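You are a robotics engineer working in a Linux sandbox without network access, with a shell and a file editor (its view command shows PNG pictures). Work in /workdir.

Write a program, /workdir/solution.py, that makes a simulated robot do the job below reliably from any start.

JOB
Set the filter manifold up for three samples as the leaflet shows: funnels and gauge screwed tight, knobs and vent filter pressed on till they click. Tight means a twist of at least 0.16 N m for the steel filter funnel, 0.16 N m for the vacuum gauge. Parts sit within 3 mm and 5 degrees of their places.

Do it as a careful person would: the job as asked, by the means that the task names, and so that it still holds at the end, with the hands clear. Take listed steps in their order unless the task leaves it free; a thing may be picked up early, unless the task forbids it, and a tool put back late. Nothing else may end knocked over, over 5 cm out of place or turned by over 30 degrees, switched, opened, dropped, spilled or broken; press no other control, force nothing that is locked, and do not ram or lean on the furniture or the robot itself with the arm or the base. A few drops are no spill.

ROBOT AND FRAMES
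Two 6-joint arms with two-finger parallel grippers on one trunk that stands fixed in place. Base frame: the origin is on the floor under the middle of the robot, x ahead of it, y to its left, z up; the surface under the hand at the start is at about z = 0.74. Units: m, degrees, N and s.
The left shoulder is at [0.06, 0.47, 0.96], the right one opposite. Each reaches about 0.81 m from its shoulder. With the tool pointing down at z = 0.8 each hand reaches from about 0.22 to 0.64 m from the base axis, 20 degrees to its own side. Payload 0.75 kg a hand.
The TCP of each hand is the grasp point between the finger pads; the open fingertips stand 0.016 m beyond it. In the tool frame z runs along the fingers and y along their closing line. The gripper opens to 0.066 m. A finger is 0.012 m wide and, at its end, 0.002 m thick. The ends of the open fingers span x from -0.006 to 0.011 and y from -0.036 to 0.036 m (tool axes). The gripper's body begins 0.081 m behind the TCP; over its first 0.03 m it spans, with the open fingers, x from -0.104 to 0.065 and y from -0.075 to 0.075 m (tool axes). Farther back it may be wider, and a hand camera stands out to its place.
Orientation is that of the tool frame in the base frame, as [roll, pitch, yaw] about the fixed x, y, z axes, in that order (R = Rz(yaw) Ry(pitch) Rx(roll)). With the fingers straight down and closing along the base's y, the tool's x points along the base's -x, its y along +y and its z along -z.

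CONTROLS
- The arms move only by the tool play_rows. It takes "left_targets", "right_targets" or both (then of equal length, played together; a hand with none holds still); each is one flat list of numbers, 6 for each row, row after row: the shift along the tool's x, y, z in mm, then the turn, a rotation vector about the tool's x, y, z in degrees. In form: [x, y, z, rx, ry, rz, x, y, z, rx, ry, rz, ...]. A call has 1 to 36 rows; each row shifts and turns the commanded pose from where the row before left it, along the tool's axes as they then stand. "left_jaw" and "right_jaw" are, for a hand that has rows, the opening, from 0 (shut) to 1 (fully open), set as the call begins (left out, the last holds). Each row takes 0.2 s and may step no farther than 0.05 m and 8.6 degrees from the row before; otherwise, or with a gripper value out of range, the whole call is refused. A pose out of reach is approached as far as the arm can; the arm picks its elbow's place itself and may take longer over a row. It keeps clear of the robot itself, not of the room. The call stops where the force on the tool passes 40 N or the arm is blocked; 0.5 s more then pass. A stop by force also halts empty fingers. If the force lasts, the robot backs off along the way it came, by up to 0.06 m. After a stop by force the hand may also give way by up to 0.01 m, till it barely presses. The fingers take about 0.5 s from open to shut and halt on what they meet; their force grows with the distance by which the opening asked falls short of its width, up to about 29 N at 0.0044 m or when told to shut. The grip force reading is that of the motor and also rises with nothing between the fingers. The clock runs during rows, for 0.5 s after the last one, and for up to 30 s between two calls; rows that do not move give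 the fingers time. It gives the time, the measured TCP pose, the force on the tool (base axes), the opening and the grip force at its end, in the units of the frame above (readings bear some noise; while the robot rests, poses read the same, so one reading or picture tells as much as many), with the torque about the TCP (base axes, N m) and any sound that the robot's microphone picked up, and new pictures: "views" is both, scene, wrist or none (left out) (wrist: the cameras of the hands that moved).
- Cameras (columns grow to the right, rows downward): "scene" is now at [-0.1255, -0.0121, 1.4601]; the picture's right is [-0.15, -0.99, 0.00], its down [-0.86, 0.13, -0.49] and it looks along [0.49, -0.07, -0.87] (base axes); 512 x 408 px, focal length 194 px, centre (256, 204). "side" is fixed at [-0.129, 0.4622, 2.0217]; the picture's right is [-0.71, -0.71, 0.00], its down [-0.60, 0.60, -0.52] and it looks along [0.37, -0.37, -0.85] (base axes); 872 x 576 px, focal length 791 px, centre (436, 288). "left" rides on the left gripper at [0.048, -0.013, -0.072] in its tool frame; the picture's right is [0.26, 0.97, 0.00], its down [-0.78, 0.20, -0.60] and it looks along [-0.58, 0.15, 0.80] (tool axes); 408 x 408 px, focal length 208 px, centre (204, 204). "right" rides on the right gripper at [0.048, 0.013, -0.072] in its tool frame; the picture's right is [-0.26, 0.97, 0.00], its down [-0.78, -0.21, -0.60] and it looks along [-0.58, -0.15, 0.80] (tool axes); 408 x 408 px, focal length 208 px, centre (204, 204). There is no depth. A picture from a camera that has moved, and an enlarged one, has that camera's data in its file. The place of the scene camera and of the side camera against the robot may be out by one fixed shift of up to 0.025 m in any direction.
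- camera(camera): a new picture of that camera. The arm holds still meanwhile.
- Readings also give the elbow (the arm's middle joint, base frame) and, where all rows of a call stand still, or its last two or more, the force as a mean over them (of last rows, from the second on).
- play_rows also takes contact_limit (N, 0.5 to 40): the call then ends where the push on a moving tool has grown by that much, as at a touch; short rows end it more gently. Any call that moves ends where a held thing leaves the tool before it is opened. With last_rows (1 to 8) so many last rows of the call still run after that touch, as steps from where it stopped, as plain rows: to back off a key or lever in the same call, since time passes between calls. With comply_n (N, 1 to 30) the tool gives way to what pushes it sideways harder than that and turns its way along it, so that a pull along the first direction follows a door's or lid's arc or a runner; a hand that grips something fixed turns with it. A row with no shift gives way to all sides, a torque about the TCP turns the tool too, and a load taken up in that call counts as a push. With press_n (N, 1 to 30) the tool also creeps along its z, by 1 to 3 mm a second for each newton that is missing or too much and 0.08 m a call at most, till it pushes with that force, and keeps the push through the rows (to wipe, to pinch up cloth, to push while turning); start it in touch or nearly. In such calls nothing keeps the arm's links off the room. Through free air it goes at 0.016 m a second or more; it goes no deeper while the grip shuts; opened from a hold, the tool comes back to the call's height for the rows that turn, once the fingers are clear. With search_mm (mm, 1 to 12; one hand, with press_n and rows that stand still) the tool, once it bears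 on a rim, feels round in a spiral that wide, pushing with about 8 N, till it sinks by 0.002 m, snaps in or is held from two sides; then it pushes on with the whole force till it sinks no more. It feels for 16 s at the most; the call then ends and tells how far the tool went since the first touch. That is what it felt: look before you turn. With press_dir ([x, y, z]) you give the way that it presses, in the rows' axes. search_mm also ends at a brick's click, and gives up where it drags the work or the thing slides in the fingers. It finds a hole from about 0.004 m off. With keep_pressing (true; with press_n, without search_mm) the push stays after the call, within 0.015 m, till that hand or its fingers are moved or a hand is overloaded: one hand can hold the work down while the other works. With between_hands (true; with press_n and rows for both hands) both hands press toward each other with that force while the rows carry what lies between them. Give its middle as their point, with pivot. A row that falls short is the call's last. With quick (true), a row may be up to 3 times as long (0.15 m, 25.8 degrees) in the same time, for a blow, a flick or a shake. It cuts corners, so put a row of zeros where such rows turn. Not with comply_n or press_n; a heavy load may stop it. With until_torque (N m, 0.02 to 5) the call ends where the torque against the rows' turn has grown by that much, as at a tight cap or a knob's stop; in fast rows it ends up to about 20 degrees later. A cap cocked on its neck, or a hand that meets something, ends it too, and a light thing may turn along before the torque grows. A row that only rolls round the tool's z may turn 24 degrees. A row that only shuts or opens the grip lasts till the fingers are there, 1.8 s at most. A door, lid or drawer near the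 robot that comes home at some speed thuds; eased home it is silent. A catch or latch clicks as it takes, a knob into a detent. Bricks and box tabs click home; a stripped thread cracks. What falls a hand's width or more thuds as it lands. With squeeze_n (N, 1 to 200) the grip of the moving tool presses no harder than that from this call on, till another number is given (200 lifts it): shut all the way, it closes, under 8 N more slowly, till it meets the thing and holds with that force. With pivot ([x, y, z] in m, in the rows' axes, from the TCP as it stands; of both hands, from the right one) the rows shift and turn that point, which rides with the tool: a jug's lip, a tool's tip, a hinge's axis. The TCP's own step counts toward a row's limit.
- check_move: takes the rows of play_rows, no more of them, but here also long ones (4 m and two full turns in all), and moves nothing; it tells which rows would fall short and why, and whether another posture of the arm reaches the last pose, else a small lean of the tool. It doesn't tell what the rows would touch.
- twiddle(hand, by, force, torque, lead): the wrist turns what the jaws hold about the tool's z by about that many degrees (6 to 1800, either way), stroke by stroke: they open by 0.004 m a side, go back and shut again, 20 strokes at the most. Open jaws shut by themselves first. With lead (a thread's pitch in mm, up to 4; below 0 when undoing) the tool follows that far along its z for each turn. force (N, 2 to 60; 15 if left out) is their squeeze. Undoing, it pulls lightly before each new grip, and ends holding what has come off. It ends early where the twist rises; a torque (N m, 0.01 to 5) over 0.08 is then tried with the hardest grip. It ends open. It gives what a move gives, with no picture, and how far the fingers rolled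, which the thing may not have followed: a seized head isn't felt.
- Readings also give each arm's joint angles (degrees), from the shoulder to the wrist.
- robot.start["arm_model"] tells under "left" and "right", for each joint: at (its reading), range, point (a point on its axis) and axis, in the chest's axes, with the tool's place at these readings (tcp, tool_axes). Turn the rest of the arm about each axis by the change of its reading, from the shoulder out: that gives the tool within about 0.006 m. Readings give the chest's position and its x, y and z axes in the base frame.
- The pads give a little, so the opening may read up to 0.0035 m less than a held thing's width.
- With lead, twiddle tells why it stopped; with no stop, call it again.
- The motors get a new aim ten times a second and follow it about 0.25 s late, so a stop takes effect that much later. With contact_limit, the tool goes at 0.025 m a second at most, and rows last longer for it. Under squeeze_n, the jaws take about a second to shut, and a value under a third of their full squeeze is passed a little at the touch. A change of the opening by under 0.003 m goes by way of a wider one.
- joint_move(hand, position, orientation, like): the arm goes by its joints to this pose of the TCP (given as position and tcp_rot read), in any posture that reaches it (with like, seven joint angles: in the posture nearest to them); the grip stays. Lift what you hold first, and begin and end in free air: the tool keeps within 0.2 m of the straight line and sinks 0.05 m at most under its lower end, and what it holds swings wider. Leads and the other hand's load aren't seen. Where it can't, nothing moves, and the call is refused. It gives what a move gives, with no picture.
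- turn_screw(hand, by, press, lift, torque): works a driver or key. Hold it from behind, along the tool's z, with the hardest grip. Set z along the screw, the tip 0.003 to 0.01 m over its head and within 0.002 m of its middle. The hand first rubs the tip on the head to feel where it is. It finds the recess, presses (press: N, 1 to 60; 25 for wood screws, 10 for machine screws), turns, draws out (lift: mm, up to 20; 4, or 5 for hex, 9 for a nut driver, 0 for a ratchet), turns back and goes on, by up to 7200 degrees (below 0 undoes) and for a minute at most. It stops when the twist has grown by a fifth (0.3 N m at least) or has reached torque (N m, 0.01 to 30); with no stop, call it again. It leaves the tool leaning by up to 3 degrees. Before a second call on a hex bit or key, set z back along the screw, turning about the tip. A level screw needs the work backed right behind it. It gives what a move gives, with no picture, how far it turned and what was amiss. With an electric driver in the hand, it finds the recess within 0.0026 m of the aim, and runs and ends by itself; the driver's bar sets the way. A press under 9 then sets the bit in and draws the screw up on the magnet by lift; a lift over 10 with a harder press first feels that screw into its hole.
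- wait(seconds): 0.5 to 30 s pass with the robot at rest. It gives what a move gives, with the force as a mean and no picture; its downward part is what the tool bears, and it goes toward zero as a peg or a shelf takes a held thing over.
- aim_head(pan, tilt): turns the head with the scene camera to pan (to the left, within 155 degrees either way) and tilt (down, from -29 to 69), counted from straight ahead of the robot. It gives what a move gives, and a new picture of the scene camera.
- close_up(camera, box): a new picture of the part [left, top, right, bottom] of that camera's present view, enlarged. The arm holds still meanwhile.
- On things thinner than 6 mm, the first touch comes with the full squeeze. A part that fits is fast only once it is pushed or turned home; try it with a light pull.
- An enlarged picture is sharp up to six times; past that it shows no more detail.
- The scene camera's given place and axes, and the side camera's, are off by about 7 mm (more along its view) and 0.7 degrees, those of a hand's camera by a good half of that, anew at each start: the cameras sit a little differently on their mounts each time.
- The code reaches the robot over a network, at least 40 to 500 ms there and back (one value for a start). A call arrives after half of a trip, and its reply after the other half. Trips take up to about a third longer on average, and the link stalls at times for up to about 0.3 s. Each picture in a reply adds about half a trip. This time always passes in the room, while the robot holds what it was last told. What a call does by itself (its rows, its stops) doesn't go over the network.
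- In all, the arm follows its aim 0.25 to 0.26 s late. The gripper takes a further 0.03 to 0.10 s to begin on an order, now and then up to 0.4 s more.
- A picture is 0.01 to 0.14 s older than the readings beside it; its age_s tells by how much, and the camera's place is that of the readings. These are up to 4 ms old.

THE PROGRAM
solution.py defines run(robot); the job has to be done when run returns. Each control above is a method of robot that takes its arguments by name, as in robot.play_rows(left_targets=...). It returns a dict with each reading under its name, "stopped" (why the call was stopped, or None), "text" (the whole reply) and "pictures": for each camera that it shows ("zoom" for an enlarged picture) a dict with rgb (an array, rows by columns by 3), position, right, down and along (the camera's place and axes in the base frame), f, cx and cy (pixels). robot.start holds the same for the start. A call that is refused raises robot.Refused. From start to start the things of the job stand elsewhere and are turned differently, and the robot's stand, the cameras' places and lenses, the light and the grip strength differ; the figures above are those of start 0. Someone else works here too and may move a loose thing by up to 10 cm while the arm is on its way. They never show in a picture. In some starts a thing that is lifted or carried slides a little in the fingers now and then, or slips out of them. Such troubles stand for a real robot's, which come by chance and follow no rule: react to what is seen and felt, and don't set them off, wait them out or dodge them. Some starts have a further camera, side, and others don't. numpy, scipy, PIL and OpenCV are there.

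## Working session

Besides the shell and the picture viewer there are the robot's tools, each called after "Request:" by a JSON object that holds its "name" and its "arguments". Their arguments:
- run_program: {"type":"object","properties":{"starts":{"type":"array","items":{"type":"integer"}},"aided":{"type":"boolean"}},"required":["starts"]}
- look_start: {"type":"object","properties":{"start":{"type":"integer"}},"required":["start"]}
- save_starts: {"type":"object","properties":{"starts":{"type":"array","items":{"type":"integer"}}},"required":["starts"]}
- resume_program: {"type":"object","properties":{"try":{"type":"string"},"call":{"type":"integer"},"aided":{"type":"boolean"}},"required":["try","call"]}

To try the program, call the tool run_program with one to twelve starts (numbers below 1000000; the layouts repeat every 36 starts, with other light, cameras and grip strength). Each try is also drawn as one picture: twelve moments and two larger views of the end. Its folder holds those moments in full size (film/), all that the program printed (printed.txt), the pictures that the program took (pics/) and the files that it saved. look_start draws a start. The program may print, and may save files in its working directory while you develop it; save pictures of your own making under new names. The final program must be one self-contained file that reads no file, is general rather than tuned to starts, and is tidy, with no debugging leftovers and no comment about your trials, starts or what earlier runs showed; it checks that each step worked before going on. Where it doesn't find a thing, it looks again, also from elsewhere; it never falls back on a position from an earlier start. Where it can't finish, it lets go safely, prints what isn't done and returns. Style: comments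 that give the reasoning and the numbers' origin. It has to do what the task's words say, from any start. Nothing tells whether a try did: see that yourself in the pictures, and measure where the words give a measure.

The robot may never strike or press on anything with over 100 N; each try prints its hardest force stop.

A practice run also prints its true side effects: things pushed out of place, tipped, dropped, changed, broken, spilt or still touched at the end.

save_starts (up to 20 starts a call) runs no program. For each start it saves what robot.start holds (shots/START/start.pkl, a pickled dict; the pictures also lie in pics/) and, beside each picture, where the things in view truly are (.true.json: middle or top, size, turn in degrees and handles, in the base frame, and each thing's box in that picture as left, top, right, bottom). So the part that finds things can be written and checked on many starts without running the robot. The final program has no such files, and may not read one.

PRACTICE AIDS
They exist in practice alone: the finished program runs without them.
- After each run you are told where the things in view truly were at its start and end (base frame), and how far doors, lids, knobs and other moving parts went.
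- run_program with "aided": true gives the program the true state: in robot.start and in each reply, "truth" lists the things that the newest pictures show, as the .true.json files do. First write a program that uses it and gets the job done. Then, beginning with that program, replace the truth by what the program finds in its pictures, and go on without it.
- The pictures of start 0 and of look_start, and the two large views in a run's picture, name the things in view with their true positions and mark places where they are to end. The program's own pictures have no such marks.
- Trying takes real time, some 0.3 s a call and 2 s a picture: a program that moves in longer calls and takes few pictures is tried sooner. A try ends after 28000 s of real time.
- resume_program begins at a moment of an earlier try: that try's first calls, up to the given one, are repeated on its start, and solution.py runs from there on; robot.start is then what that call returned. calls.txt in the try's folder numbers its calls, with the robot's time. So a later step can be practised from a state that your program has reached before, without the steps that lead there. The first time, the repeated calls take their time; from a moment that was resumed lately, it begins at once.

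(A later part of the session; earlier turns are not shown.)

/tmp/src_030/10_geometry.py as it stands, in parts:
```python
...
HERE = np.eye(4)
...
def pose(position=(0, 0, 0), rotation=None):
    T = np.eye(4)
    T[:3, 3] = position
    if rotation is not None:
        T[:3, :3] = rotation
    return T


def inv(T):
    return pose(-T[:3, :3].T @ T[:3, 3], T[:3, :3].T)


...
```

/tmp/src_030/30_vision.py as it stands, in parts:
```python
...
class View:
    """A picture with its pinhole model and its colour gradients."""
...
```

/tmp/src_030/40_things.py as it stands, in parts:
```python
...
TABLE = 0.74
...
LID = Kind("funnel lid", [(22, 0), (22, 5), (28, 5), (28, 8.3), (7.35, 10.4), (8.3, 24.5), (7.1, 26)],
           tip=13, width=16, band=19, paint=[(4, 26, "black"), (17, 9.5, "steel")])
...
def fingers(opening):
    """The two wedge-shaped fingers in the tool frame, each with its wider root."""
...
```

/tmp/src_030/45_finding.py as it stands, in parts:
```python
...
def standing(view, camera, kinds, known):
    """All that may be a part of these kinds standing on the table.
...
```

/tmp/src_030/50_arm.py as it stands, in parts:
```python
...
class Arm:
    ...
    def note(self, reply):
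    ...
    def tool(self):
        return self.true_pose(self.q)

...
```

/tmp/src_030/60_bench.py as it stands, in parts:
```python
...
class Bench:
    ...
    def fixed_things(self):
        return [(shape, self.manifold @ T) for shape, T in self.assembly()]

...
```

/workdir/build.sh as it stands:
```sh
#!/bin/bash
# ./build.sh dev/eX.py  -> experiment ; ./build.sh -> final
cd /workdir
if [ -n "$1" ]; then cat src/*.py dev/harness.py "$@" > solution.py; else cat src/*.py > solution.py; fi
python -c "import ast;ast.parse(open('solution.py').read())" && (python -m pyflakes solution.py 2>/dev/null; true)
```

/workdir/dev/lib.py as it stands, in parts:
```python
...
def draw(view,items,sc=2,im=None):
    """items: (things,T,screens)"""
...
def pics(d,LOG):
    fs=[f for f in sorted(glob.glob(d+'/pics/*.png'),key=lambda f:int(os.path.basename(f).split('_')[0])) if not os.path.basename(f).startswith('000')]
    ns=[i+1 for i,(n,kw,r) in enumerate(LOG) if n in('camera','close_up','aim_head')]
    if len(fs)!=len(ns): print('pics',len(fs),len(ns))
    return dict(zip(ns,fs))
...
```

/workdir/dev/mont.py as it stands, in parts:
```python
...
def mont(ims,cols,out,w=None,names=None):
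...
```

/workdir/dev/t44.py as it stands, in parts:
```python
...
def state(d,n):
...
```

```bash
cd /workdir/dev && cat > t71.py <<'EOF'
from t52 import *
d='/workdir/runs/031_start92'
job,LOG=state(d,919);b=job.bench;P=pics(d,LOG);ims=[]
T=pose((0.613,-0.229,TABLE))
for k in range(790,920):
    if k not in P: continue
    nm,kw,r=LOG[k-1]
    if kw.get('camera')=='right':
        arm=job.right;arm.note(next(l[2] for l in LOG[k-1::-1] if 'left_position' in l[2]))
        if arm.tool[0,3]>.4 and -.4<arm.tool[1,3]<-.1:
            v=View(pic(P[k]));known=[*b.fixed_things(),(fingers(arm.opening),arm.tool)]
            S=list(standing(v,arm.camera,[LID],known))
            print(k,arm.tool[:3,3].round(2),[(round(s.score,2),(s.pose[:2,3]*1e3).round()) for s in S])
            ims.append(draw(v,[([(LID.shape,HERE)],inv(arm.camera)@T,[])],sc=1))
mont(ims[:6],3,'/tmp/a.png',450)
EOF
python t71.py; grep -v '^$' ../runs/031_start92/printed.txt | grep -v "missing" | tail -42 | head -32| cut -c1-150
```

```text
791 [ 0.46 -0.11  0.94] []
801 [ 0.46 -0.2   0.95] [(np.float64(0.0), array([ 434., -278.]))]
815 [ 0.49 -0.26  0.95] [(np.float64(0.9), array([ 616., -233.])), (np.float64(0.04), array([ 428., -295.]))]
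825 [ 0.46 -0.2   0.95] []
839 [ 0.46 -0.2   0.95] [(np.float64(0.0), array([ 435., -277.]))]
853 [ 0.48 -0.35  0.95] [(np.float64(0.04), array([ 435., -291.])), (np.float64(0.02), array([ 441., -318.]))]
865 [ 0.45 -0.21  0.95] [(np.float64(0.0), array([ 436., -275.]))]
879 [ 0.48 -0.26  0.95] [(np.float64(0.87), array([ 616., -233.])), (np.float64(0.02), array([ 432., -287.]))]
889 [ 0.45 -0.2   0.95] [(np.float64(0.0), array([ 441., -271.]))]
903 [ 0.46 -0.2   0.95] [(np.float64(0.0), array([ 432., -274.]))]
917 [ 0.48 -0.35  0.95] [(np.float64(0.0), array([ 442., -288.])), (np.float64(0.0), array([ 470., -287.]))]
   #783 fit sight_manifold  sh 0.62 n 863 sur 0.8 [-0.5  0.1 -0.3 -0.1  0.1  0.1]
   #785 fit look lid sh 0.64 n 107 sur 0.2 [-0.1  0.   0.1  0.1  0.1  0. ]
   #785 fit sight_manifold  sh 0.59 n 800 sur 0.6 [ 0.3 -0.   0.  -0.   0.   0. ]
#788 t=1954 LOWERED lid off [-0.4 -0.6 -0.1] lean 0.1 w 15.6 g 25 F [0.1, -0.3, 4.3] tw -0.02
   #791 fit sight_manifold  sh 0.63 n 814 sur 0.4 [-0.2 -0.1  0.  -0.1  0.   0. ]
   #791 fit inspect lid sh 0.73 n 131 sur 0.4 [-0.1 -0.1  0.5  0.2  0.  -0. ]
   #791 fit perched lid sh 0.73 n 131 sur 1.1 [-0.2 -0.1 -3.4  0.2  0.1 -0. ]
Setback: no funnel lid is in sight and in reach.
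#791 t=1958 CLEAR []
   #801 fit sight_manifold  sh 0.62 n 563 sur 0.6 [-0.1 -0.6 -0.4 -0.1  0.   0.1]
   #801 fit inspect lid sh 0.53 n 89 sur 1.5 [ 0.2  0.  -2.   0.1  1.   0. ]
   #801 fit perched lid sh 0.50 n 85 sur 2.0 [ 0.2  0.  -6.   0.1  1.1  0.2]
Setback: no funnel lid is in sight and in reach.
#815 t=2022 CLEAR []
   #825 fit sight_manifold  sh 0.63 n 567 sur 0.6 [ 0.2 -0.1 -0.4 -0.1  0.   0.1]
   #825 fit inspect lid sh 0.54 n 90 sur 1.5 [ 0.2 -0.  -2.1  0.3  1.   0. ]
   #825 fit perched lid sh 0.53 n 90 sur 2.0 [ 0.1 -0.  -6.   0.2  1.2  0.1]
Setback: no funnel lid is in sight and in reach.
#829 t=2051 CLEAR []
   #839 fit sight_manifold  sh 0.63 n 570 sur 0.4 [ 0.2 -0.4 -0.3 -0.1 -0.   0. ]
   #839 fit inspect lid sh 0.54 n 91 sur 1.6 [ 0.3  0.1 -2.3  0.1  0.3  0. ]
   #839 fit perched lid sh 0.54 n 91 sur 2.1 [ 0.3  0.1 -6.4  0.2  0.2  0. ]
Setback: no funnel lid is in sight and in reach.
#855 t=2119 CLEAR []
   #865 fit sight_manifold  sh 0.62 n 572 sur 0.4 [-0.3 -0.2 -0.1  0.  -0.   0.1]
   #865 fit inspect lid sh 0.52 n 88 sur 1.5 [ 0.1  0.1 -2.  -0.2  1.   0.1]
   #865 fit perched lid sh 0.51 n 86 sur 2.0 [ 0.1  0.1 -5.9 -0.   1.1  0.4]
Setback: no funnel lid is in sight and in reach.
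#879 t=2208 CLEAR []
   #889 fit sight_manifold  sh 0.64 n 581 sur 0.3 [ 0.  -0.2 -0.2 -0.   0.   0.1]
   #889 fit inspect lid sh 0.49 n 83 sur 1.5 [ 0.1  0.1 -2.2  0.6  0.7  0. ]
   #889 fit perched lid sh 0.47 n 81 sur 2.1 [ 0.1  0.1 -6.1  1.2  0.7 -0.2]
```

View /tmp/a.png

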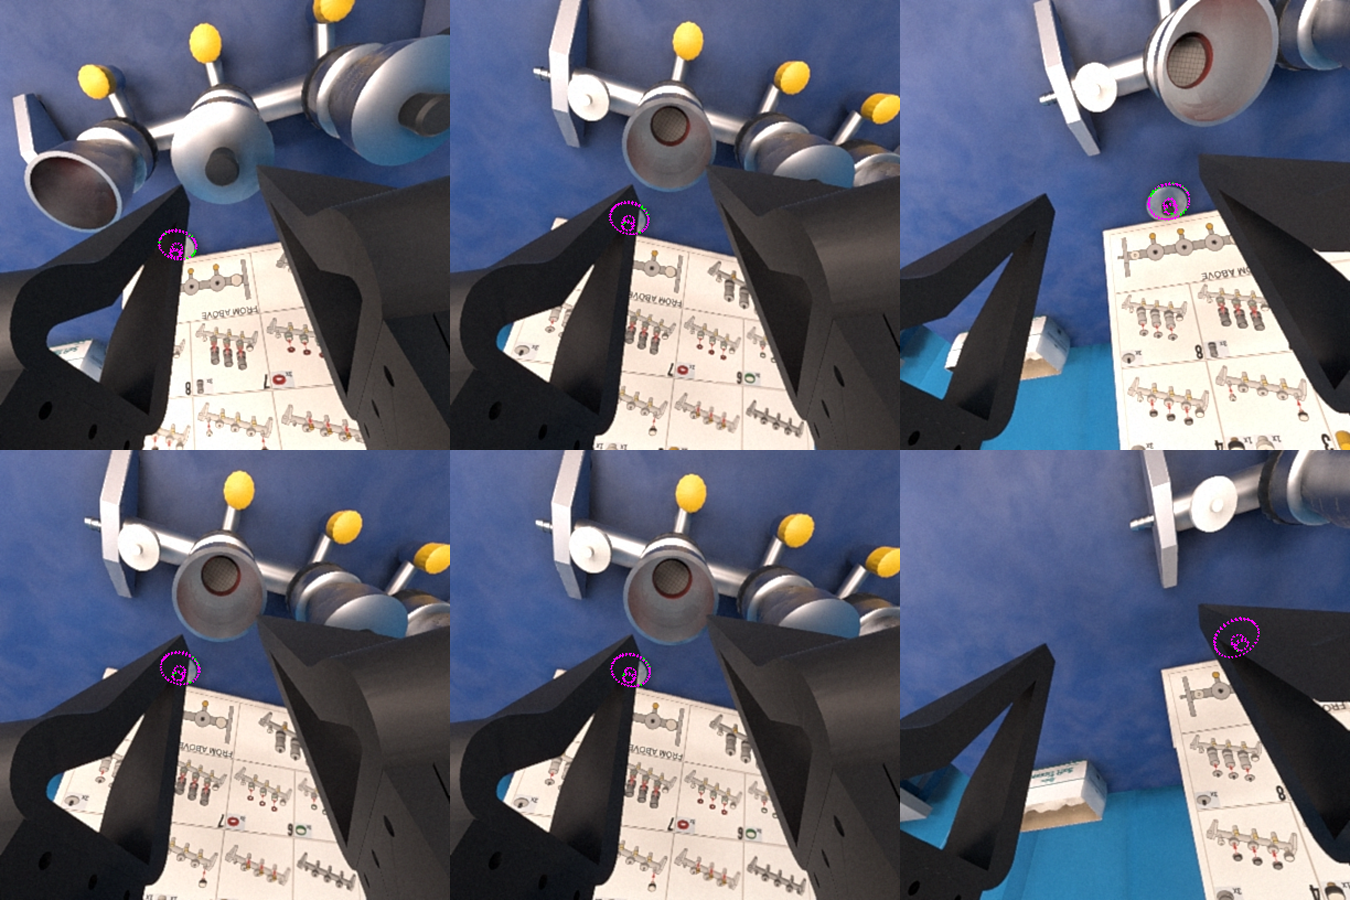

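```bash
cd /workdir && ./build.sh && wc solution.py && grep -n -i -E "truth|pickle|open\(|imwrite|SPY|start [0-9]|trial|debug" solution.py; cp solution.py /tmp/final_v1.py; tail -15 solution.py
```

```text
 1906 12312 92504 solution.py
        raise Trouble(f"the {kind.name} does not get tight")


def run(robot):
    job = Job(robot)
    try:
        job.assemble()
    except Exception as trouble:  # whatever it is, the hands must still let go safely
        print(f"Giving up: {trouble}.")
    job.clear_hands()
    missing = Counter(seat.kind.name for seat in SEATS[len(job.bench.filled):])
    if missing:
        print("Not fitted:", ", ".join(f"{count} x {name}" for name, count in missing.items()))
    else:
        print("The manifold is set up for three samples.")
```

Request:
{"name": "run_program", "arguments": {"starts": [26,27,28,29,30,31,32,33,34,35]}}

```text
start 26: the program ran to its end; ended at 1493 s after 631 calls; force stops 0; side effects: none; picture: runs/032_start26/film.png
truly, at the start (base frame, m): steel filter support middle [0.372, -0.185, 0.746], turned -173.0 degrees; green membrane holder middle [0.55, 0.109, 0.745], turned 64.0 degrees; red seal ring middle [0.333, -0.714, 0.745], turned 51.0 degrees; funnel lid middle [0.606, -0.271, 0.753], turned 84.0 degrees; steel filter support middle [0.342, 0.081, 0.746], turned -67.0 degrees; green membrane holder middle [0.624, 0.327, 0.745], turned 168.0 degrees; red seal ring middle [0.357, -0.491, 0.745], turned 138.0 degrees; funnel lid middle [0.449, -0.738, 0.753], turned -21.0 degrees; steel filter support middle [0.317, 0.18, 0.746], turned 102.0 degrees; green membrane holder middle [0.412, 0.33, 0.745], turned -86.0 degrees; red seal ring middle [0.539, -0.491, 0.745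], turned 29.0 degrees; funnel lid middle [0.63, -0.641, 0.753], turned -26.0 degrees; steel filter funnel middle [0.348, -0.072, 0.786], turned 105.0 degrees; yellow valve knob middle [0.652, -0.481, 0.749], turned -99.0 degrees; steel filter funnel middle [0.629, -0.041, 0.786], turned -7.0 degrees; yellow valve knob middle [0.331, -0.287, 0.749], turned 99.0 degrees
truly, at the end (base frame, m): steel filter support middle [0.485, -0.105, 0.813], turned -83.0 degrees; green membrane holder middle [0.484, -0.295, 0.821], turned -86.0 degrees; red seal ring middle [0.484, -0.2, 0.828], turned 96.0 degrees; funnel lid middle [0.485, -0.199, 0.897], turned 24.0 degrees; steel filter support middle [0.485, -0.2, 0.813], turned -127.0 degrees; green membrane holder middle [0.485, -0.2, 0.821], turned 177.0 degrees; red seal ring middle [0.486, -0.104, 0.828], turned -163.0 degrees; funnel lid middle [0.485, -0.105, 0.897], turned -6.0 degrees; steel filter support middle [0.485, -0.295, 0.813], turned -149.0 degrees; green membrane holder middle [0.486, -0.104, 0.821], turned -118.0 degrees; red seal ring middle [0.485, -0.295, 0.828], turned 118.0 degrees; funnel lid middle [0.485, -0.295, 0.897], turned -11.0 degrees; steel filter funnel middle [0.485, -0.105, 0.844], turned 47.0 degrees; yellow valve knob middle [0.429, -0.2, 0.789], turned -99.0 degrees; steel filter funnel middle [0.485, -0.295, 0.844], turned 164.0 degrees; yellow valve knob middle [0.429, -0.105, 0.789], turned -112.0 degrees
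Setback: the left hand was stopped: stopped in row 11 (left hand): the held thing left the tool; the commanded pose is now the measured one.
Setback: the right hand was stopped: stopped in row 13 (right hand): the held thing left the tool; the commanded pose is now the measured one.
The manifold is set up for three samples.

start 27: the program ran to its end; ended at 1426 s after 638 calls; force stops 0; side effects: none; picture: runs/032_start27/film.png
truly, at the start (base frame, m): steel filter support middle [0.333, 0.029, 0.746], turned 105.0 degrees; green membrane holder middle [0.466, 0.344, 0.745], turned -87.0 degrees; red seal ring middle [0.674, -0.636, 0.745], turned -10.0 degrees; funnel lid middle [0.763, -0.453, 0.753], turned -178.0 degrees; steel filter support middle [0.364, -0.198, 0.746], turned -77.0 degrees; green membrane holder middle [0.719, 0.207, 0.745], turned -171.0 degrees; red seal ring middle [0.471, -0.58, 0.745], turned 67.0 degrees; funnel lid middle [0.304, -0.418, 0.753], turned -32.0 degrees; steel filter support middle [0.496, 0.183, 0.746], turned -4.0 degrees; green membrane holder middle [0.383, 0.344, 0.745], turned -155.0 degrees; red seal ring middle [0.49, -0.722, 0.745], turned -61.0 degrees; funnel lid middle [0.624, -0.348, 0.753], turned -35.0 degrees; steel filter funnel middle [0.488, 0.071, 0.786], turned -128.0 degrees; yellow valve knob middle [0.393, -0.578, 0.749], turned -64.0 degrees; steel filter funnel middle [0.404, 0.194, 0.786], turned 115.0 degrees; yellow valve knob middle [0.348, -0.347, 0.749], turned -132.0 degrees
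truly, at the end (base frame, m): steel filter support middle [0.485, -0.105, 0.813], turned 105.0 degrees; green membrane holder middle [0.485, -0.104, 0.821], turned -132.0 degrees; red seal ring middle [0.485, -0.295, 0.828], turned 65.0 degrees; funnel lid middle [0.484, -0.295, 0.897], turned -42.0 degrees; steel filter support middle [0.484, -0.2, 0.813], turned -92.0 degrees; green membrane holder middle [0.485, -0.295, 0.821], turned 70.0 degrees; red seal ring middle [0.484, -0.104, 0.828], turned 142.0 degrees; funnel lid middle [0.485, -0.105, 0.897], turned -61.0 degrees; steel filter support middle [0.485, -0.295, 0.813], turned 26.0 degrees; green membrane holder middle [0.484, -0.2, 0.821], turned 100.0 degrees; red seal ring middle [0.484, -0.199, 0.828], turned -31.0 degrees; funnel lid middle [0.485, -0.2, 0.897], turned -95.0 degrees; steel filter funnel middle [0.485, -0.2, 0.844], turned 159.0 degrees; yellow valve knob middle [0.429, -0.105, 0.789], turned 131.0 degrees; steel filter funnel middle [0.485, -0.105, 0.844], turned 25.0 degrees; yellow valve knob middle [0.429, -0.295, 0.789], turned -162.0 degrees
Setback: the vent filter is not where it was.
Setback: the left hand was stopped: stopped in row 10 (left hand): the held thing left the tool; the commanded pose is now the measured one.
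The manifold is set up for three samples.

start 28: the program ran to its end; ended at 1561 s after 566 calls; force stops 0; side effects: none; picture: runs/032_start28/film.png
truly, at the start (base frame, m): steel filter support middle [0.248, 0.024, 0.746], turned 120.0 degrees; green membrane holder middle [0.404, 0.39, 0.745], turned 50.0 degrees; red seal ring middle [0.26, -0.172, 0.745], turned -72.0 degrees; funnel lid middle [0.52, -0.381, 0.753], turned -68.0 degrees; steel filter support middle [0.428, 0.109, 0.746], turned -100.0 degrees; green membrane holder middle [0.305, 0.149, 0.745], turned -53.0 degrees; red seal ring middle [0.304, -0.574, 0.745], turned 23.0 degrees; funnel lid middle [0.29, -0.444, 0.753], turned 150.0 degrees; steel filter support middle [0.307, 0.226, 0.746], turned -14.0 degrees; green membrane holder middle [0.518, 0.144, 0.745], turned -19.0 degrees; red seal ring middle [0.416, -0.416, 0.745], turned 80.0 degrees; funnel lid middle [0.518, -0.703, 0.753], turned -128.0 degrees; steel filter funnel middle [0.621, 0.186, 0.786], turned -43.0 degrees; yellow valve knob middle [0.554, -0.292, 0.749], turned 15.0 degrees; steel filter funnel middle [0.288, 0.336, 0.786], turned -77.0 degrees; yellow valve knob middle [0.202, -0.285, 0.749], turned -155.0 degrees
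truly, at the end (base frame, m): steel filter support middle [0.385, -0.15, 0.813], turned -61.0 degrees; green membrane holder middle [0.386, -0.055, 0.821], turned -10.0 degrees; red seal ring middle [0.386, -0.245, 0.828], turned -42.0 degrees; funnel lid middle [0.385, -0.244, 0.897], turned -24.0 degrees; steel filter support middle [0.386, -0.055, 0.813], turned -71.0 degrees; green membrane holder middle [0.385, -0.15, 0.821], turned -129.0 degrees; red seal ring middle [0.386, -0.055, 0.828], turned 112.0 degrees; funnel lid middle [0.385, -0.15, 0.897], turned 149.0 degrees; steel filter support middle [0.386, -0.245, 0.813], turned 150.0 degrees; green membrane holder middle [0.386, -0.244, 0.821], turned 115.0 degrees; red seal ring middle [0.386, -0.151, 0.828], turned 155.0 degrees; funnel lid middle [0.385, -0.055, 0.897], turned -98.0 degrees; steel filter funnel middle [0.385, -0.245, 0.844], turned -58.0 degrees; yellow valve knob middle [0.329, -0.245, 0.789], turned -60.0 degrees; steel filter funnel middle [0.385, -0.15, 0.844], turned -153.0 degrees; yellow valve knob middle [0.329, -0.15, 0.789], turned 24.0 degrees
The manifold is set up for three samples.

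start 29: the program ran to its end; ended at 1447 s after 612 calls; force stops 0; side effects: none; picture: runs/032_start29/film.png
truly, at the start (base frame, m): steel filter support middle [0.367, 0.035, 0.746], turned -78.0 degrees; green membrane holder middle [0.269, -0.176, 0.745], turned 70.0 degrees; red seal ring middle [0.473, -0.545, 0.745], turned 76.0 degrees; funnel lid middle [0.243, -0.311, 0.753], turned -11.0 degrees; steel filter support middle [0.331, 0.206, 0.746], turned -167.0 degrees; green membrane holder middle [0.308, 0.13, 0.745], turned -84.0 degrees; red seal ring middle [0.513, -0.628, 0.745], turned 92.0 degrees; funnel lid middle [0.348, -0.616, 0.753], turned -4.0 degrees; steel filter support middle [0.501, 0.209, 0.746], turned -169.0 degrees; green membrane holder middle [0.234, 0.098, 0.745], turned 80.0 degrees; red seal ring middle [0.213, -0.72, 0.745], turned -117.0 degrees; funnel lid middle [0.255, -0.58, 0.753], turned 101.0 degrees; steel filter funnel middle [0.512, -0.228, 0.786], turned 32.0 degrees; yellow valve knob middle [0.213, -0.468, 0.749], turned 55.0 degrees; steel filter funnel middle [0.388, 0.317, 0.786], turned 175.0 degrees; yellow valve knob middle [0.366, -0.511, 0.749], turned 33.0 degrees
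truly, at the end (base frame, m): steel filter support middle [0.385, -0.155, 0.813], turned 102.0 degrees; green membrane holder middle [0.385, -0.155, 0.821], turned 130.0 degrees; red seal ring middle [0.386, -0.345, 0.828], turned -179.0 degrees; funnel lid middle [0.385, -0.344, 0.897], turned 169.0 degrees; steel filter support middle [0.385, -0.345, 0.813], turned -77.0 degrees; green membrane holder middle [0.385, -0.345, 0.821], turned 155.0 degrees; red seal ring middle [0.385, -0.25, 0.828], turned 106.0 degrees; funnel lid middle [0.385, -0.155, 0.897], turned 40.0 degrees; steel filter support middle [0.385, -0.25, 0.813], turned -169.0 degrees; green membrane holder middle [0.384, -0.25, 0.821], turned -81.0 degrees; red seal ring middle [0.385, -0.155, 0.828], turned 4.0 degrees; funnel lid middle [0.385, -0.25, 0.897], turned -94.0 degrees; steel filter funnel middle [0.385, -0.155, 0.844], turned -118.0 degrees; yellow valve knob middle [0.329, -0.345, 0.789], turned -140.0 degrees; steel filter funnel middle [0.385, -0.25, 0.844], turned 124.0 degrees; yellow valve knob middle [0.329, -0.155, 0.789], turned -28.0 degrees
Setback: the valve knob is not where it was.
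Setback: the valve knob is not where it was.
Setback: the valve knob is not where it was.
The manifold is set up for three samples.

start 30: the program ran to its end; ended at 1257 s after 522 calls; force stops 0; side effects: none; picture: runs/032_start30/film.png
truly, at the start (base frame, m): steel filter support middle [0.562, 0.001, 0.746], turned -74.0 degrees; green membrane holder middle [0.24, -0.068, 0.745], turned -28.0 degrees; red seal ring middle [0.522, -0.518, 0.745], turned 61.0 degrees; funnel lid middle [0.538, -0.289, 0.753], turned 103.0 degrees; steel filter support middle [0.268, 0.148, 0.746], turned -36.0 degrees; green membrane holder middle [0.242, -0.271, 0.745], turned -143.0 degrees; red seal ring middle [0.386, -0.812, 0.745], turned -80.0 degrees; funnel lid middle [0.528, -0.405, 0.753], turned 134.0 degrees; steel filter support middle [0.522, 0.125, 0.746], turned 84.0 degrees; green membrane holder middle [0.287, 0.227, 0.745], turned -115.0 degrees; red seal ring middle [0.309, -0.743, 0.745], turned 132.0 degrees; funnel lid middle [0.335, -0.617, 0.753], turned -24.0 degrees; steel filter funnel middle [0.356, 0.066, 0.786], turned 45.0 degrees; yellow valve knob middle [0.421, -0.556, 0.749], turned 55.0 degrees; steel filter funnel middle [0.403, 0.162, 0.786], turned -127.0 degrees; yellow valve knob middle [0.223, -0.458, 0.749], turned -18.0 degrees
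truly, at the end (base frame, m): steel filter support middle [0.386, -0.345, 0.813], turned 106.0 degrees; green membrane holder middle [0.386, -0.154, 0.821], turned -133.0 degrees; red seal ring middle [0.387, -0.344, 0.828], turned 150.0 degrees; funnel lid middle [0.385, -0.345, 0.897], turned -138.0 degrees; steel filter support middle [0.385, -0.154, 0.813], turned -81.0 degrees; green membrane holder middle [0.385, -0.25, 0.821], turned 66.0 degrees; red seal ring middle [0.385, -0.154, 0.828], turned 25.0 degrees; funnel lid middle [0.385, -0.25, 0.897], turned -91.0 degrees; steel filter support middle [0.385, -0.25, 0.813], turned -141.0 degrees; green membrane holder middle [0.386, -0.345, 0.821], turned 4.0 degrees; red seal ring middle [0.385, -0.25, 0.828], turned 177.0 degrees; funnel lid middle [0.385, -0.155, 0.897], turned 6.0 degrees; steel filter funnel middle [0.385, -0.155, 0.844], turned 15.0 degrees; yellow valve knob middle [0.329, -0.155, 0.789], turned -111.0 degrees; steel filter funnel middle [0.385, -0.25, 0.844], turned -157.0 degrees; yellow valve knob middle [0.329, -0.345, 0.789], turned 160.0 degrees
The manifold is set up for three samples.

start 31: the program ran to its end; ended at 1326 s after 587 calls; force stops 0; side effects: none; picture: runs/032_start31/film.png
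truly, at the start (base frame, m): steel filter support middle [0.44, 0.088, 0.746], turned 164.0 degrees; green membrane holder middle [0.568, -0.146, 0.745], turned -178.0 degrees; red seal ring middle [0.609, -0.64, 0.745], turned -176.0 degrees; funnel lid middle [0.561, -0.359, 0.753], turned -107.0 degrees; steel filter support middle [0.29, -0.093, 0.746], turned -24.0 degrees; green membrane holder middle [0.331, 0.069, 0.745], turned 3.0 degrees; red seal ring middle [0.298, -0.388, 0.745], turned -112.0 degrees; funnel lid middle [0.511, -0.554, 0.753], turned -35.0 degrees; steel filter support middle [0.378, 0.305, 0.746], turned -34.0 degrees; green membrane holder middle [0.462, 0.3, 0.745], turned -58.0 degrees; red seal ring middle [0.369, -0.521, 0.745], turned 78.0 degrees; funnel lid middle [0.252, -0.616, 0.753], turned 163.0 degrees; steel filter funnel middle [0.486, 0.22, 0.786], turned 96.0 degrees; yellow valve knob middle [0.401, -0.676, 0.749], turned 96.0 degrees; steel filter funnel middle [0.602, 0.118, 0.786], turned 83.0 degrees; yellow valve knob middle [0.248, -0.278, 0.749], turned -72.0 degrees
truly, at the end (base frame, m): steel filter support middle [0.435, -0.295, 0.813], turned 87.0 degrees; green membrane holder middle [0.436, -0.2, 0.821], turned 121.0 degrees; red seal ring middle [0.436, -0.105, 0.828], turned -103.0 degrees; funnel lid middle [0.435, -0.295, 0.897], turned 27.0 degrees; steel filter support middle [0.435, -0.105, 0.813], turned 20.0 degrees; green membrane holder middle [0.435, -0.105, 0.821], turned 33.0 degrees; red seal ring middle [0.436, -0.294, 0.828], turned -8.0 degrees; funnel lid middle [0.435, -0.106, 0.897], turned -21.0 degrees; steel filter support middle [0.435, -0.2, 0.813], turned -168.0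 degrees; green membrane holder middle [0.435, -0.294, 0.821], turned -74.0 degrees; red seal ring middle [0.435, -0.2, 0.828], turned 92.0 degrees; funnel lid middle [0.435, -0.199, 0.897], turned -138.0 degrees; steel filter funnel middle [0.435, -0.105, 0.844], turned 6.0 degrees; yellow valve knob middle [0.379, -0.2, 0.789], turned 170.0 degrees; steel filter funnel middle [0.435, -0.295, 0.844], turned 34.0 degrees; yellow valve knob middle [0.379, -0.295, 0.789], turned 121.0 degrees
Setback: the left hand was stopped: stopped in row 11 (left hand): the held thing left the tool; the commanded pose is now the measured one.
The manifold is set up for three samples.

start 32: the program ran to its end; ended at 1420 s after 604 calls; force stops 0; side effects: none; picture: runs/032_start32/film.png
truly, at the start (base frame, m): steel filter support middle [0.31, 0.079, 0.746], turned -78.0 degrees; green membrane holder middle [0.573, 0.285, 0.745], turned -136.0 degrees; red seal ring middle [0.59, -0.54, 0.745], turned -61.0 degrees; funnel lid middle [0.673, -0.634, 0.753], turned 133.0 degrees; steel filter support middle [0.383, 0.164, 0.746], turned -33.0 degrees; green membrane holder middle [0.36, 0.302, 0.745], turned -171.0 degrees; red seal ring middle [0.477, -0.701, 0.745], turned -50.0 degrees; funnel lid middle [0.362, -0.558, 0.753], turned 91.0 degrees; steel filter support middle [0.33, -0.159, 0.746], turned 26.0 degrees; green membrane holder middle [0.565, 0.207, 0.745], turned 50.0 degrees; red seal ring middle [0.608, -0.464, 0.745], turned 163.0 degrees; funnel lid middle [0.361, -0.457, 0.753], turned -39.0 degrees; steel filter funnel middle [0.643, -0.17, 0.786], turned 9.0 degrees; yellow valve knob middle [0.547, -0.604, 0.749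], turned -129.0 degrees; steel filter funnel middle [0.483, 0.108, 0.786], turned 45.0 degrees; yellow valve knob middle [0.429, -0.629, 0.749], turned -69.0 degrees
truly, at the end (base frame, m): steel filter support middle [0.485, -0.25, 0.813], turned -138.0 degrees; green membrane holder middle [0.485, -0.25, 0.821], turned 163.0 degrees; red seal ring middle [0.484, -0.251, 0.828], turned 15.0 degrees; funnel lid middle [0.485, -0.345, 0.897], turned 148.0 degrees; steel filter support middle [0.484, -0.345, 0.813], turned -123.0 degrees; green membrane holder middle [0.484, -0.155, 0.821], turned 160.0 degrees; red seal ring middle [0.484, -0.155, 0.828], turned 45.0 degrees; funnel lid middle [0.484, -0.155, 0.897], turned 105.0 degrees; steel filter support middle [0.484, -0.156, 0.813], turned -79.0 degrees; green membrane holder middle [0.484, -0.345, 0.821], turned -101.0 degrees; red seal ring middle [0.484, -0.345, 0.828], turned -10.0 degrees; funnel lid middle [0.484, -0.25, 0.897], turned -25.0 degrees; steel filter funnel middle [0.484, -0.25, 0.844], turned 20.0 degrees; yellow valve knob middle [0.428, -0.25, 0.789], turned -159.0 degrees; steel filter funnel middle [0.484, -0.155, 0.844], turned -26.0 degrees; yellow valve knob middle [0.428, -0.155, 0.789], turned -40.0 degrees
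Setback: the vent filter does not sit right.
Setback: the right hand was stopped: stopped in row 11 (right hand): the held thing left the tool; the commanded pose is now the measured one.
The manifold is set up for three samples.

start 33: the program ran to its end; ended at 1326 s after 586 calls; force stops 0; side effects: none; picture: runs/032_start33/film.png
truly, at the start (base frame, m): steel filter support middle [0.535, 0.193, 0.746], turned -19.0 degrees; green membrane holder middle [0.332, 0.12, 0.745], turned 141.0 degrees; red seal ring middle [0.37, -0.558, 0.745], turned 85.0 degrees; funnel lid middle [0.468, -0.555, 0.753], turned 107.0 degrees; steel filter support middle [0.565, -0.007, 0.746], turned 19.0 degrees; green membrane holder middle [0.448, 0.079, 0.745], turned 35.0 degrees; red seal ring middle [0.555, -0.684, 0.745], turned -101.0 degrees; funnel lid middle [0.416, -0.744, 0.753], turned 41.0 degrees; steel filter support middle [0.318, 0.276, 0.746], turned -60.0 degrees; green membrane holder middle [0.273, -0.005, 0.745], turned 136.0 degrees; red seal ring middle [0.27, -0.702, 0.745], turned 149.0 degrees; funnel lid middle [0.272, -0.554, 0.753], turned -171.0 degrees; steel filter funnel middle [0.647, 0.249, 0.786], turned -106.0 degrees; yellow valve knob middle [0.597, -0.466, 0.749], turned 115.0 degrees; steel filter funnel middle [0.442, 0.331, 0.786], turned -116.0 degrees; yellow valve knob middle [0.425, -0.66, 0.749], turned -104.0 degrees
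truly, at the end (base frame, m): steel filter support middle [0.435, -0.105, 0.813], turned -79.0 degrees; green membrane holder middle [0.435, -0.2, 0.821], turned 51.0 degrees; red seal ring middle [0.435, -0.104, 0.828], turned 161.0 degrees; funnel lid middle [0.435, -0.104, 0.897], turned 122.0 degrees; steel filter support middle [0.435, -0.295, 0.813], turned -90.0 degrees; green membrane holder middle [0.435, -0.295, 0.821], turned -115.0 degrees; red seal ring middle [0.435, -0.295, 0.828], turned 19.0 degrees; funnel lid middle [0.435, -0.199, 0.897], turned 86.0 degrees; steel filter support middle [0.434, -0.2, 0.813], turned -165.0 degrees; green membrane holder middle [0.435, -0.105, 0.821], turned 166.0 degrees; red seal ring middle [0.435, -0.2, 0.828], turned -165.0 degrees; funnel lid middle [0.435, -0.295, 0.897], turned -157.0 degrees; steel filter funnel middle [0.435, -0.2, 0.844], turned -166.0 degrees; yellow valve knob middle [0.379, -0.295, 0.789], turned -171.0 degrees; steel filter funnel middle [0.435, -0.105, 0.844], turned 133.0 degrees; yellow valve knob middle [0.379, -0.2, 0.789], turned -29.0 degrees
Setback: the filter support is not where it was.
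The manifold is set up for three samples.

start 34: the program ran to its end; ended at 1396 s after 587 calls; force stops 0; side effects: none; picture: runs/032_start34/film.png
truly, at the start (base frame, m): steel filter support middle [0.551, 0.106, 0.746], turned 114.0 degrees; green membrane holder middle [0.433, 0.037, 0.745], turned 89.0 degrees; red seal ring middle [0.459, -0.561, 0.745], turned 173.0 degrees; funnel lid middle [0.607, -0.324, 0.753], turned 172.0 degrees; steel filter support middle [0.465, 0.231, 0.746], turned -91.0 degrees; green membrane holder middle [0.36, -0.277, 0.745], turned -1.0 degrees; red seal ring middle [0.591, -0.58, 0.745], turned -111.0 degrees; funnel lid middle [0.357, -0.378, 0.753], turned 109.0 degrees; steel filter support middle [0.343, 0.265, 0.746], turned 13.0 degrees; green membrane holder middle [0.611, 0.004, 0.745], turned 167.0 degrees; red seal ring middle [0.399, -0.704, 0.745], turned -17.0 degrees; funnel lid middle [0.413, -0.816, 0.753], turned 129.0 degrees; steel filter funnel middle [0.608, -0.164, 0.786], turned 144.0 degrees; yellow valve knob middle [0.402, -0.635, 0.749], turned -139.0 degrees; steel filter funnel middle [0.458, 0.152, 0.786], turned 171.0 degrees; yellow valve knob middle [0.298, -0.21, 0.749], turned 133.0 degrees
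truly, at the end (base frame, m): steel filter support middle [0.485, -0.345, 0.813], turned 24.0 degrees; green membrane holder middle [0.485, -0.25, 0.821], turned 44.0 degrees; red seal ring middle [0.485, -0.153, 0.828], turned -111.0 degrees; funnel lid middle [0.485, -0.345, 0.897], turned 36.0 degrees; steel filter support middle [0.484, -0.25, 0.813], turned 160.0 degrees; green membrane holder middle [0.485, -0.154, 0.821], turned 59.0 degrees; red seal ring middle [0.485, -0.25, 0.828], turned -96.0 degrees; funnel lid middle [0.486, -0.25, 0.897], turned 49.0 degrees; steel filter support middle [0.485, -0.155, 0.813], turned -153.0 degrees; green membrane holder middle [0.485, -0.345, 0.821], turned 32.0 degrees; red seal ring middle [0.485, -0.345, 0.828], turned 103.0 degrees; funnel lid middle [0.485, -0.155, 0.897], turned -171.0 degrees; steel filter funnel middle [0.485, -0.345, 0.844], turned -156.0 degrees; yellow valve knob middle [0.429, -0.345, 0.789], turned -64.0 degrees; steel filter funnel middle [0.485, -0.155, 0.844], turned 81.0 degrees; yellow valve knob middle [0.429, -0.155, 0.789], turned 88.0 degrees
Setback: the left hand was stopped: stopped in row 11 (left hand): the held thing left the tool; the commanded pose is now the measured one.
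Setback: the filter support is not where it was.
The manifold is set up for three samples.

start 35: the program ran to its end; ended at 1619 s after 632 calls; force stops 0; side effects: none; picture: runs/032_start35/film.png
truly, at the start (base frame, m): steel filter support middle [0.31, -0.003, 0.746], turned -104.0 degrees; green membrane holder middle [0.498, 0.099, 0.745], turned 39.0 degrees; red seal ring middle [0.336, -0.468, 0.745], turned 173.0 degrees; funnel lid middle [0.569, -0.326, 0.753], turned -177.0 degrees; steel filter support middle [0.344, 0.092, 0.746], turned 126.0 degrees; green membrane holder middle [0.566, -0.093, 0.745], turned 23.0 degrees; red seal ring middle [0.32, -0.25, 0.745], turned -106.0 degrees; funnel lid middle [0.456, -0.652, 0.753], turned 73.0 degrees; steel filter support middle [0.523, 0.29, 0.746], turned 88.0 degrees; green membrane holder middle [0.354, 0.172, 0.745], turned -103.0 degrees; red seal ring middle [0.642, -0.491, 0.745], turned 72.0 degrees; funnel lid middle [0.359, -0.715, 0.753], turned -140.0 degrees; steel filter funnel middle [0.286, -0.117, 0.786], turned -50.0 degrees; yellow valve knob middle [0.61, -0.646, 0.749], turned -179.0 degrees; steel filter funnel middle [0.65, 0.125, 0.786], turned -38.0 degrees; yellow valve knob middle [0.532, -0.492, 0.749], turned -7.0 degrees
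truly, at the end (base frame, m): green membrane holder middle [0.435, -0.2, 0.821], turned -171.0 degrees; red seal ring middle [0.436, -0.105, 0.828], turned -142.0 degrees; funnel lid middle [0.436, -0.295, 0.897], turned 123.0 degrees; steel filter support middle [0.435, -0.2, 0.813], turned 51.0 degrees; green membrane holder middle [0.435, -0.104, 0.821], turned 23.0 degrees; red seal ring middle [0.435, -0.294, 0.828], turned 164.0 degrees; funnel lid middle [0.436, -0.105, 0.897], turned 103.0 degrees; steel filter support middle [0.436, -0.295, 0.813], turned 147.0 degrees; green membrane holder middle [0.435, -0.295, 0.821], turned 2.0 degrees; red seal ring middle [0.435, -0.2, 0.828], turned 177.0 degrees; funnel lid middle [0.436, -0.2, 0.897], turned -96.0 degrees; steel filter funnel middle [0.435, -0.105, 0.844], turned -110.0 degrees; yellow valve knob middle [0.379, -0.2, 0.789], turned -165.0 degrees; steel filter funnel middle [0.435, -0.295, 0.844], turned -68.0 degrees; yellow valve knob middle [0.379, -0.105, 0.789], turned 173.0 degrees; steel filter funnel middle [0.435, -0.2, 0.844], turned -68.0 degrees
Setback: the right hand was stopped: stopped in row 14 (right hand): the held thing left the tool; the commanded pose is now the measured one.
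Setback: the vent filter has slipped.
Setback: the right hand was stopped: stopped in row 10 (right hand): the held thing left the tool; the commanded pose is now the measured one.
Setback: the membrane holder is not where it was.
The manifold is set up for three samples.
```

```bash
cd /workdir; ls runs/032_start26 runs/032_start26/film; python -c "
from PIL import Image
import glob
for f in sorted(glob.glob('runs/032_start26/film/*'))+['runs/032_start26/film.png']: print(f,Image.open(f).size)"; ls runs/032_start26/pics | tail -6; head -c 600 runs/032_start26/calls.txt
```

```text
runs/032_start26:
calls.txt
film
film.png
pics
printed.txt
solution.py

runs/032_start26/film:
00_0s.png
01_75s.png
02_117s.png
03_171s.png
04_248s.png
05_349s.png
06_488s.png
07_679s.png
08_932s.png
09_1097s.png
10_1289s.png
11_1493s.png
runs/032_start26/film/00_0s.png (640, 400)
runs/032_start26/film/01_75s.png (640, 400)
runs/032_start26/film/02_117s.png (640, 400)
runs/032_start26/film/03_171s.png (640, 400)
runs/032_start26/film/04_248s.png (640, 400)
runs/032_start26/film/05_349s.png (640, 400)
runs/032_start26/film/06_488s.png (640, 400)
runs/032_start26/film/07_679s.png (640, 400)
runs/032_start26/film/08_932s.png (640, 400)
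runs/032_start26/film/09_1097s.png (640, 400)
runs/032_start26/film/10_1289s.png (640, 400)
runs/032_start26/film/11_1493s.png (640, 400)
runs/032_start26/film.png (1280, 1000)
677_right.json
677_right.png
679_right.json
679_right.png
685_right.json
685_right.png
1 2.0 s joint_move
2 4.9 s joint_move
3 6.3 s aim_head
4 6.6 s close_up
5 6.9 s close_up
6 7.3 s close_up
7 7.6 s close_up
8 7.9 s close_up
9 8.2 s close_up
10 34.9 s play_rows
11 35.1 s camera
12 48.1 s play_rows
13 54.2 s play_rows
14 54.4 s camera
15 68.8 s play_rows
16 69.0 s camera
17 71.5 s play_rows
18 71.7 s camera
19 73.6 s play_rows
20 75.2 s play_rows
21 83.2 s play_rows
22 83.4 s camera
23 85.9 s play_rows
24 86.2 s camera
25 88.1 s play_rows
26 89.6 s play_rows
27 91.5 s play_rows
28 93.4 s play_rows
29 94.4 s joint_move
30 96.1 s play_rows
31 97.0 s joint_move
32 99.2 s play_rows
```

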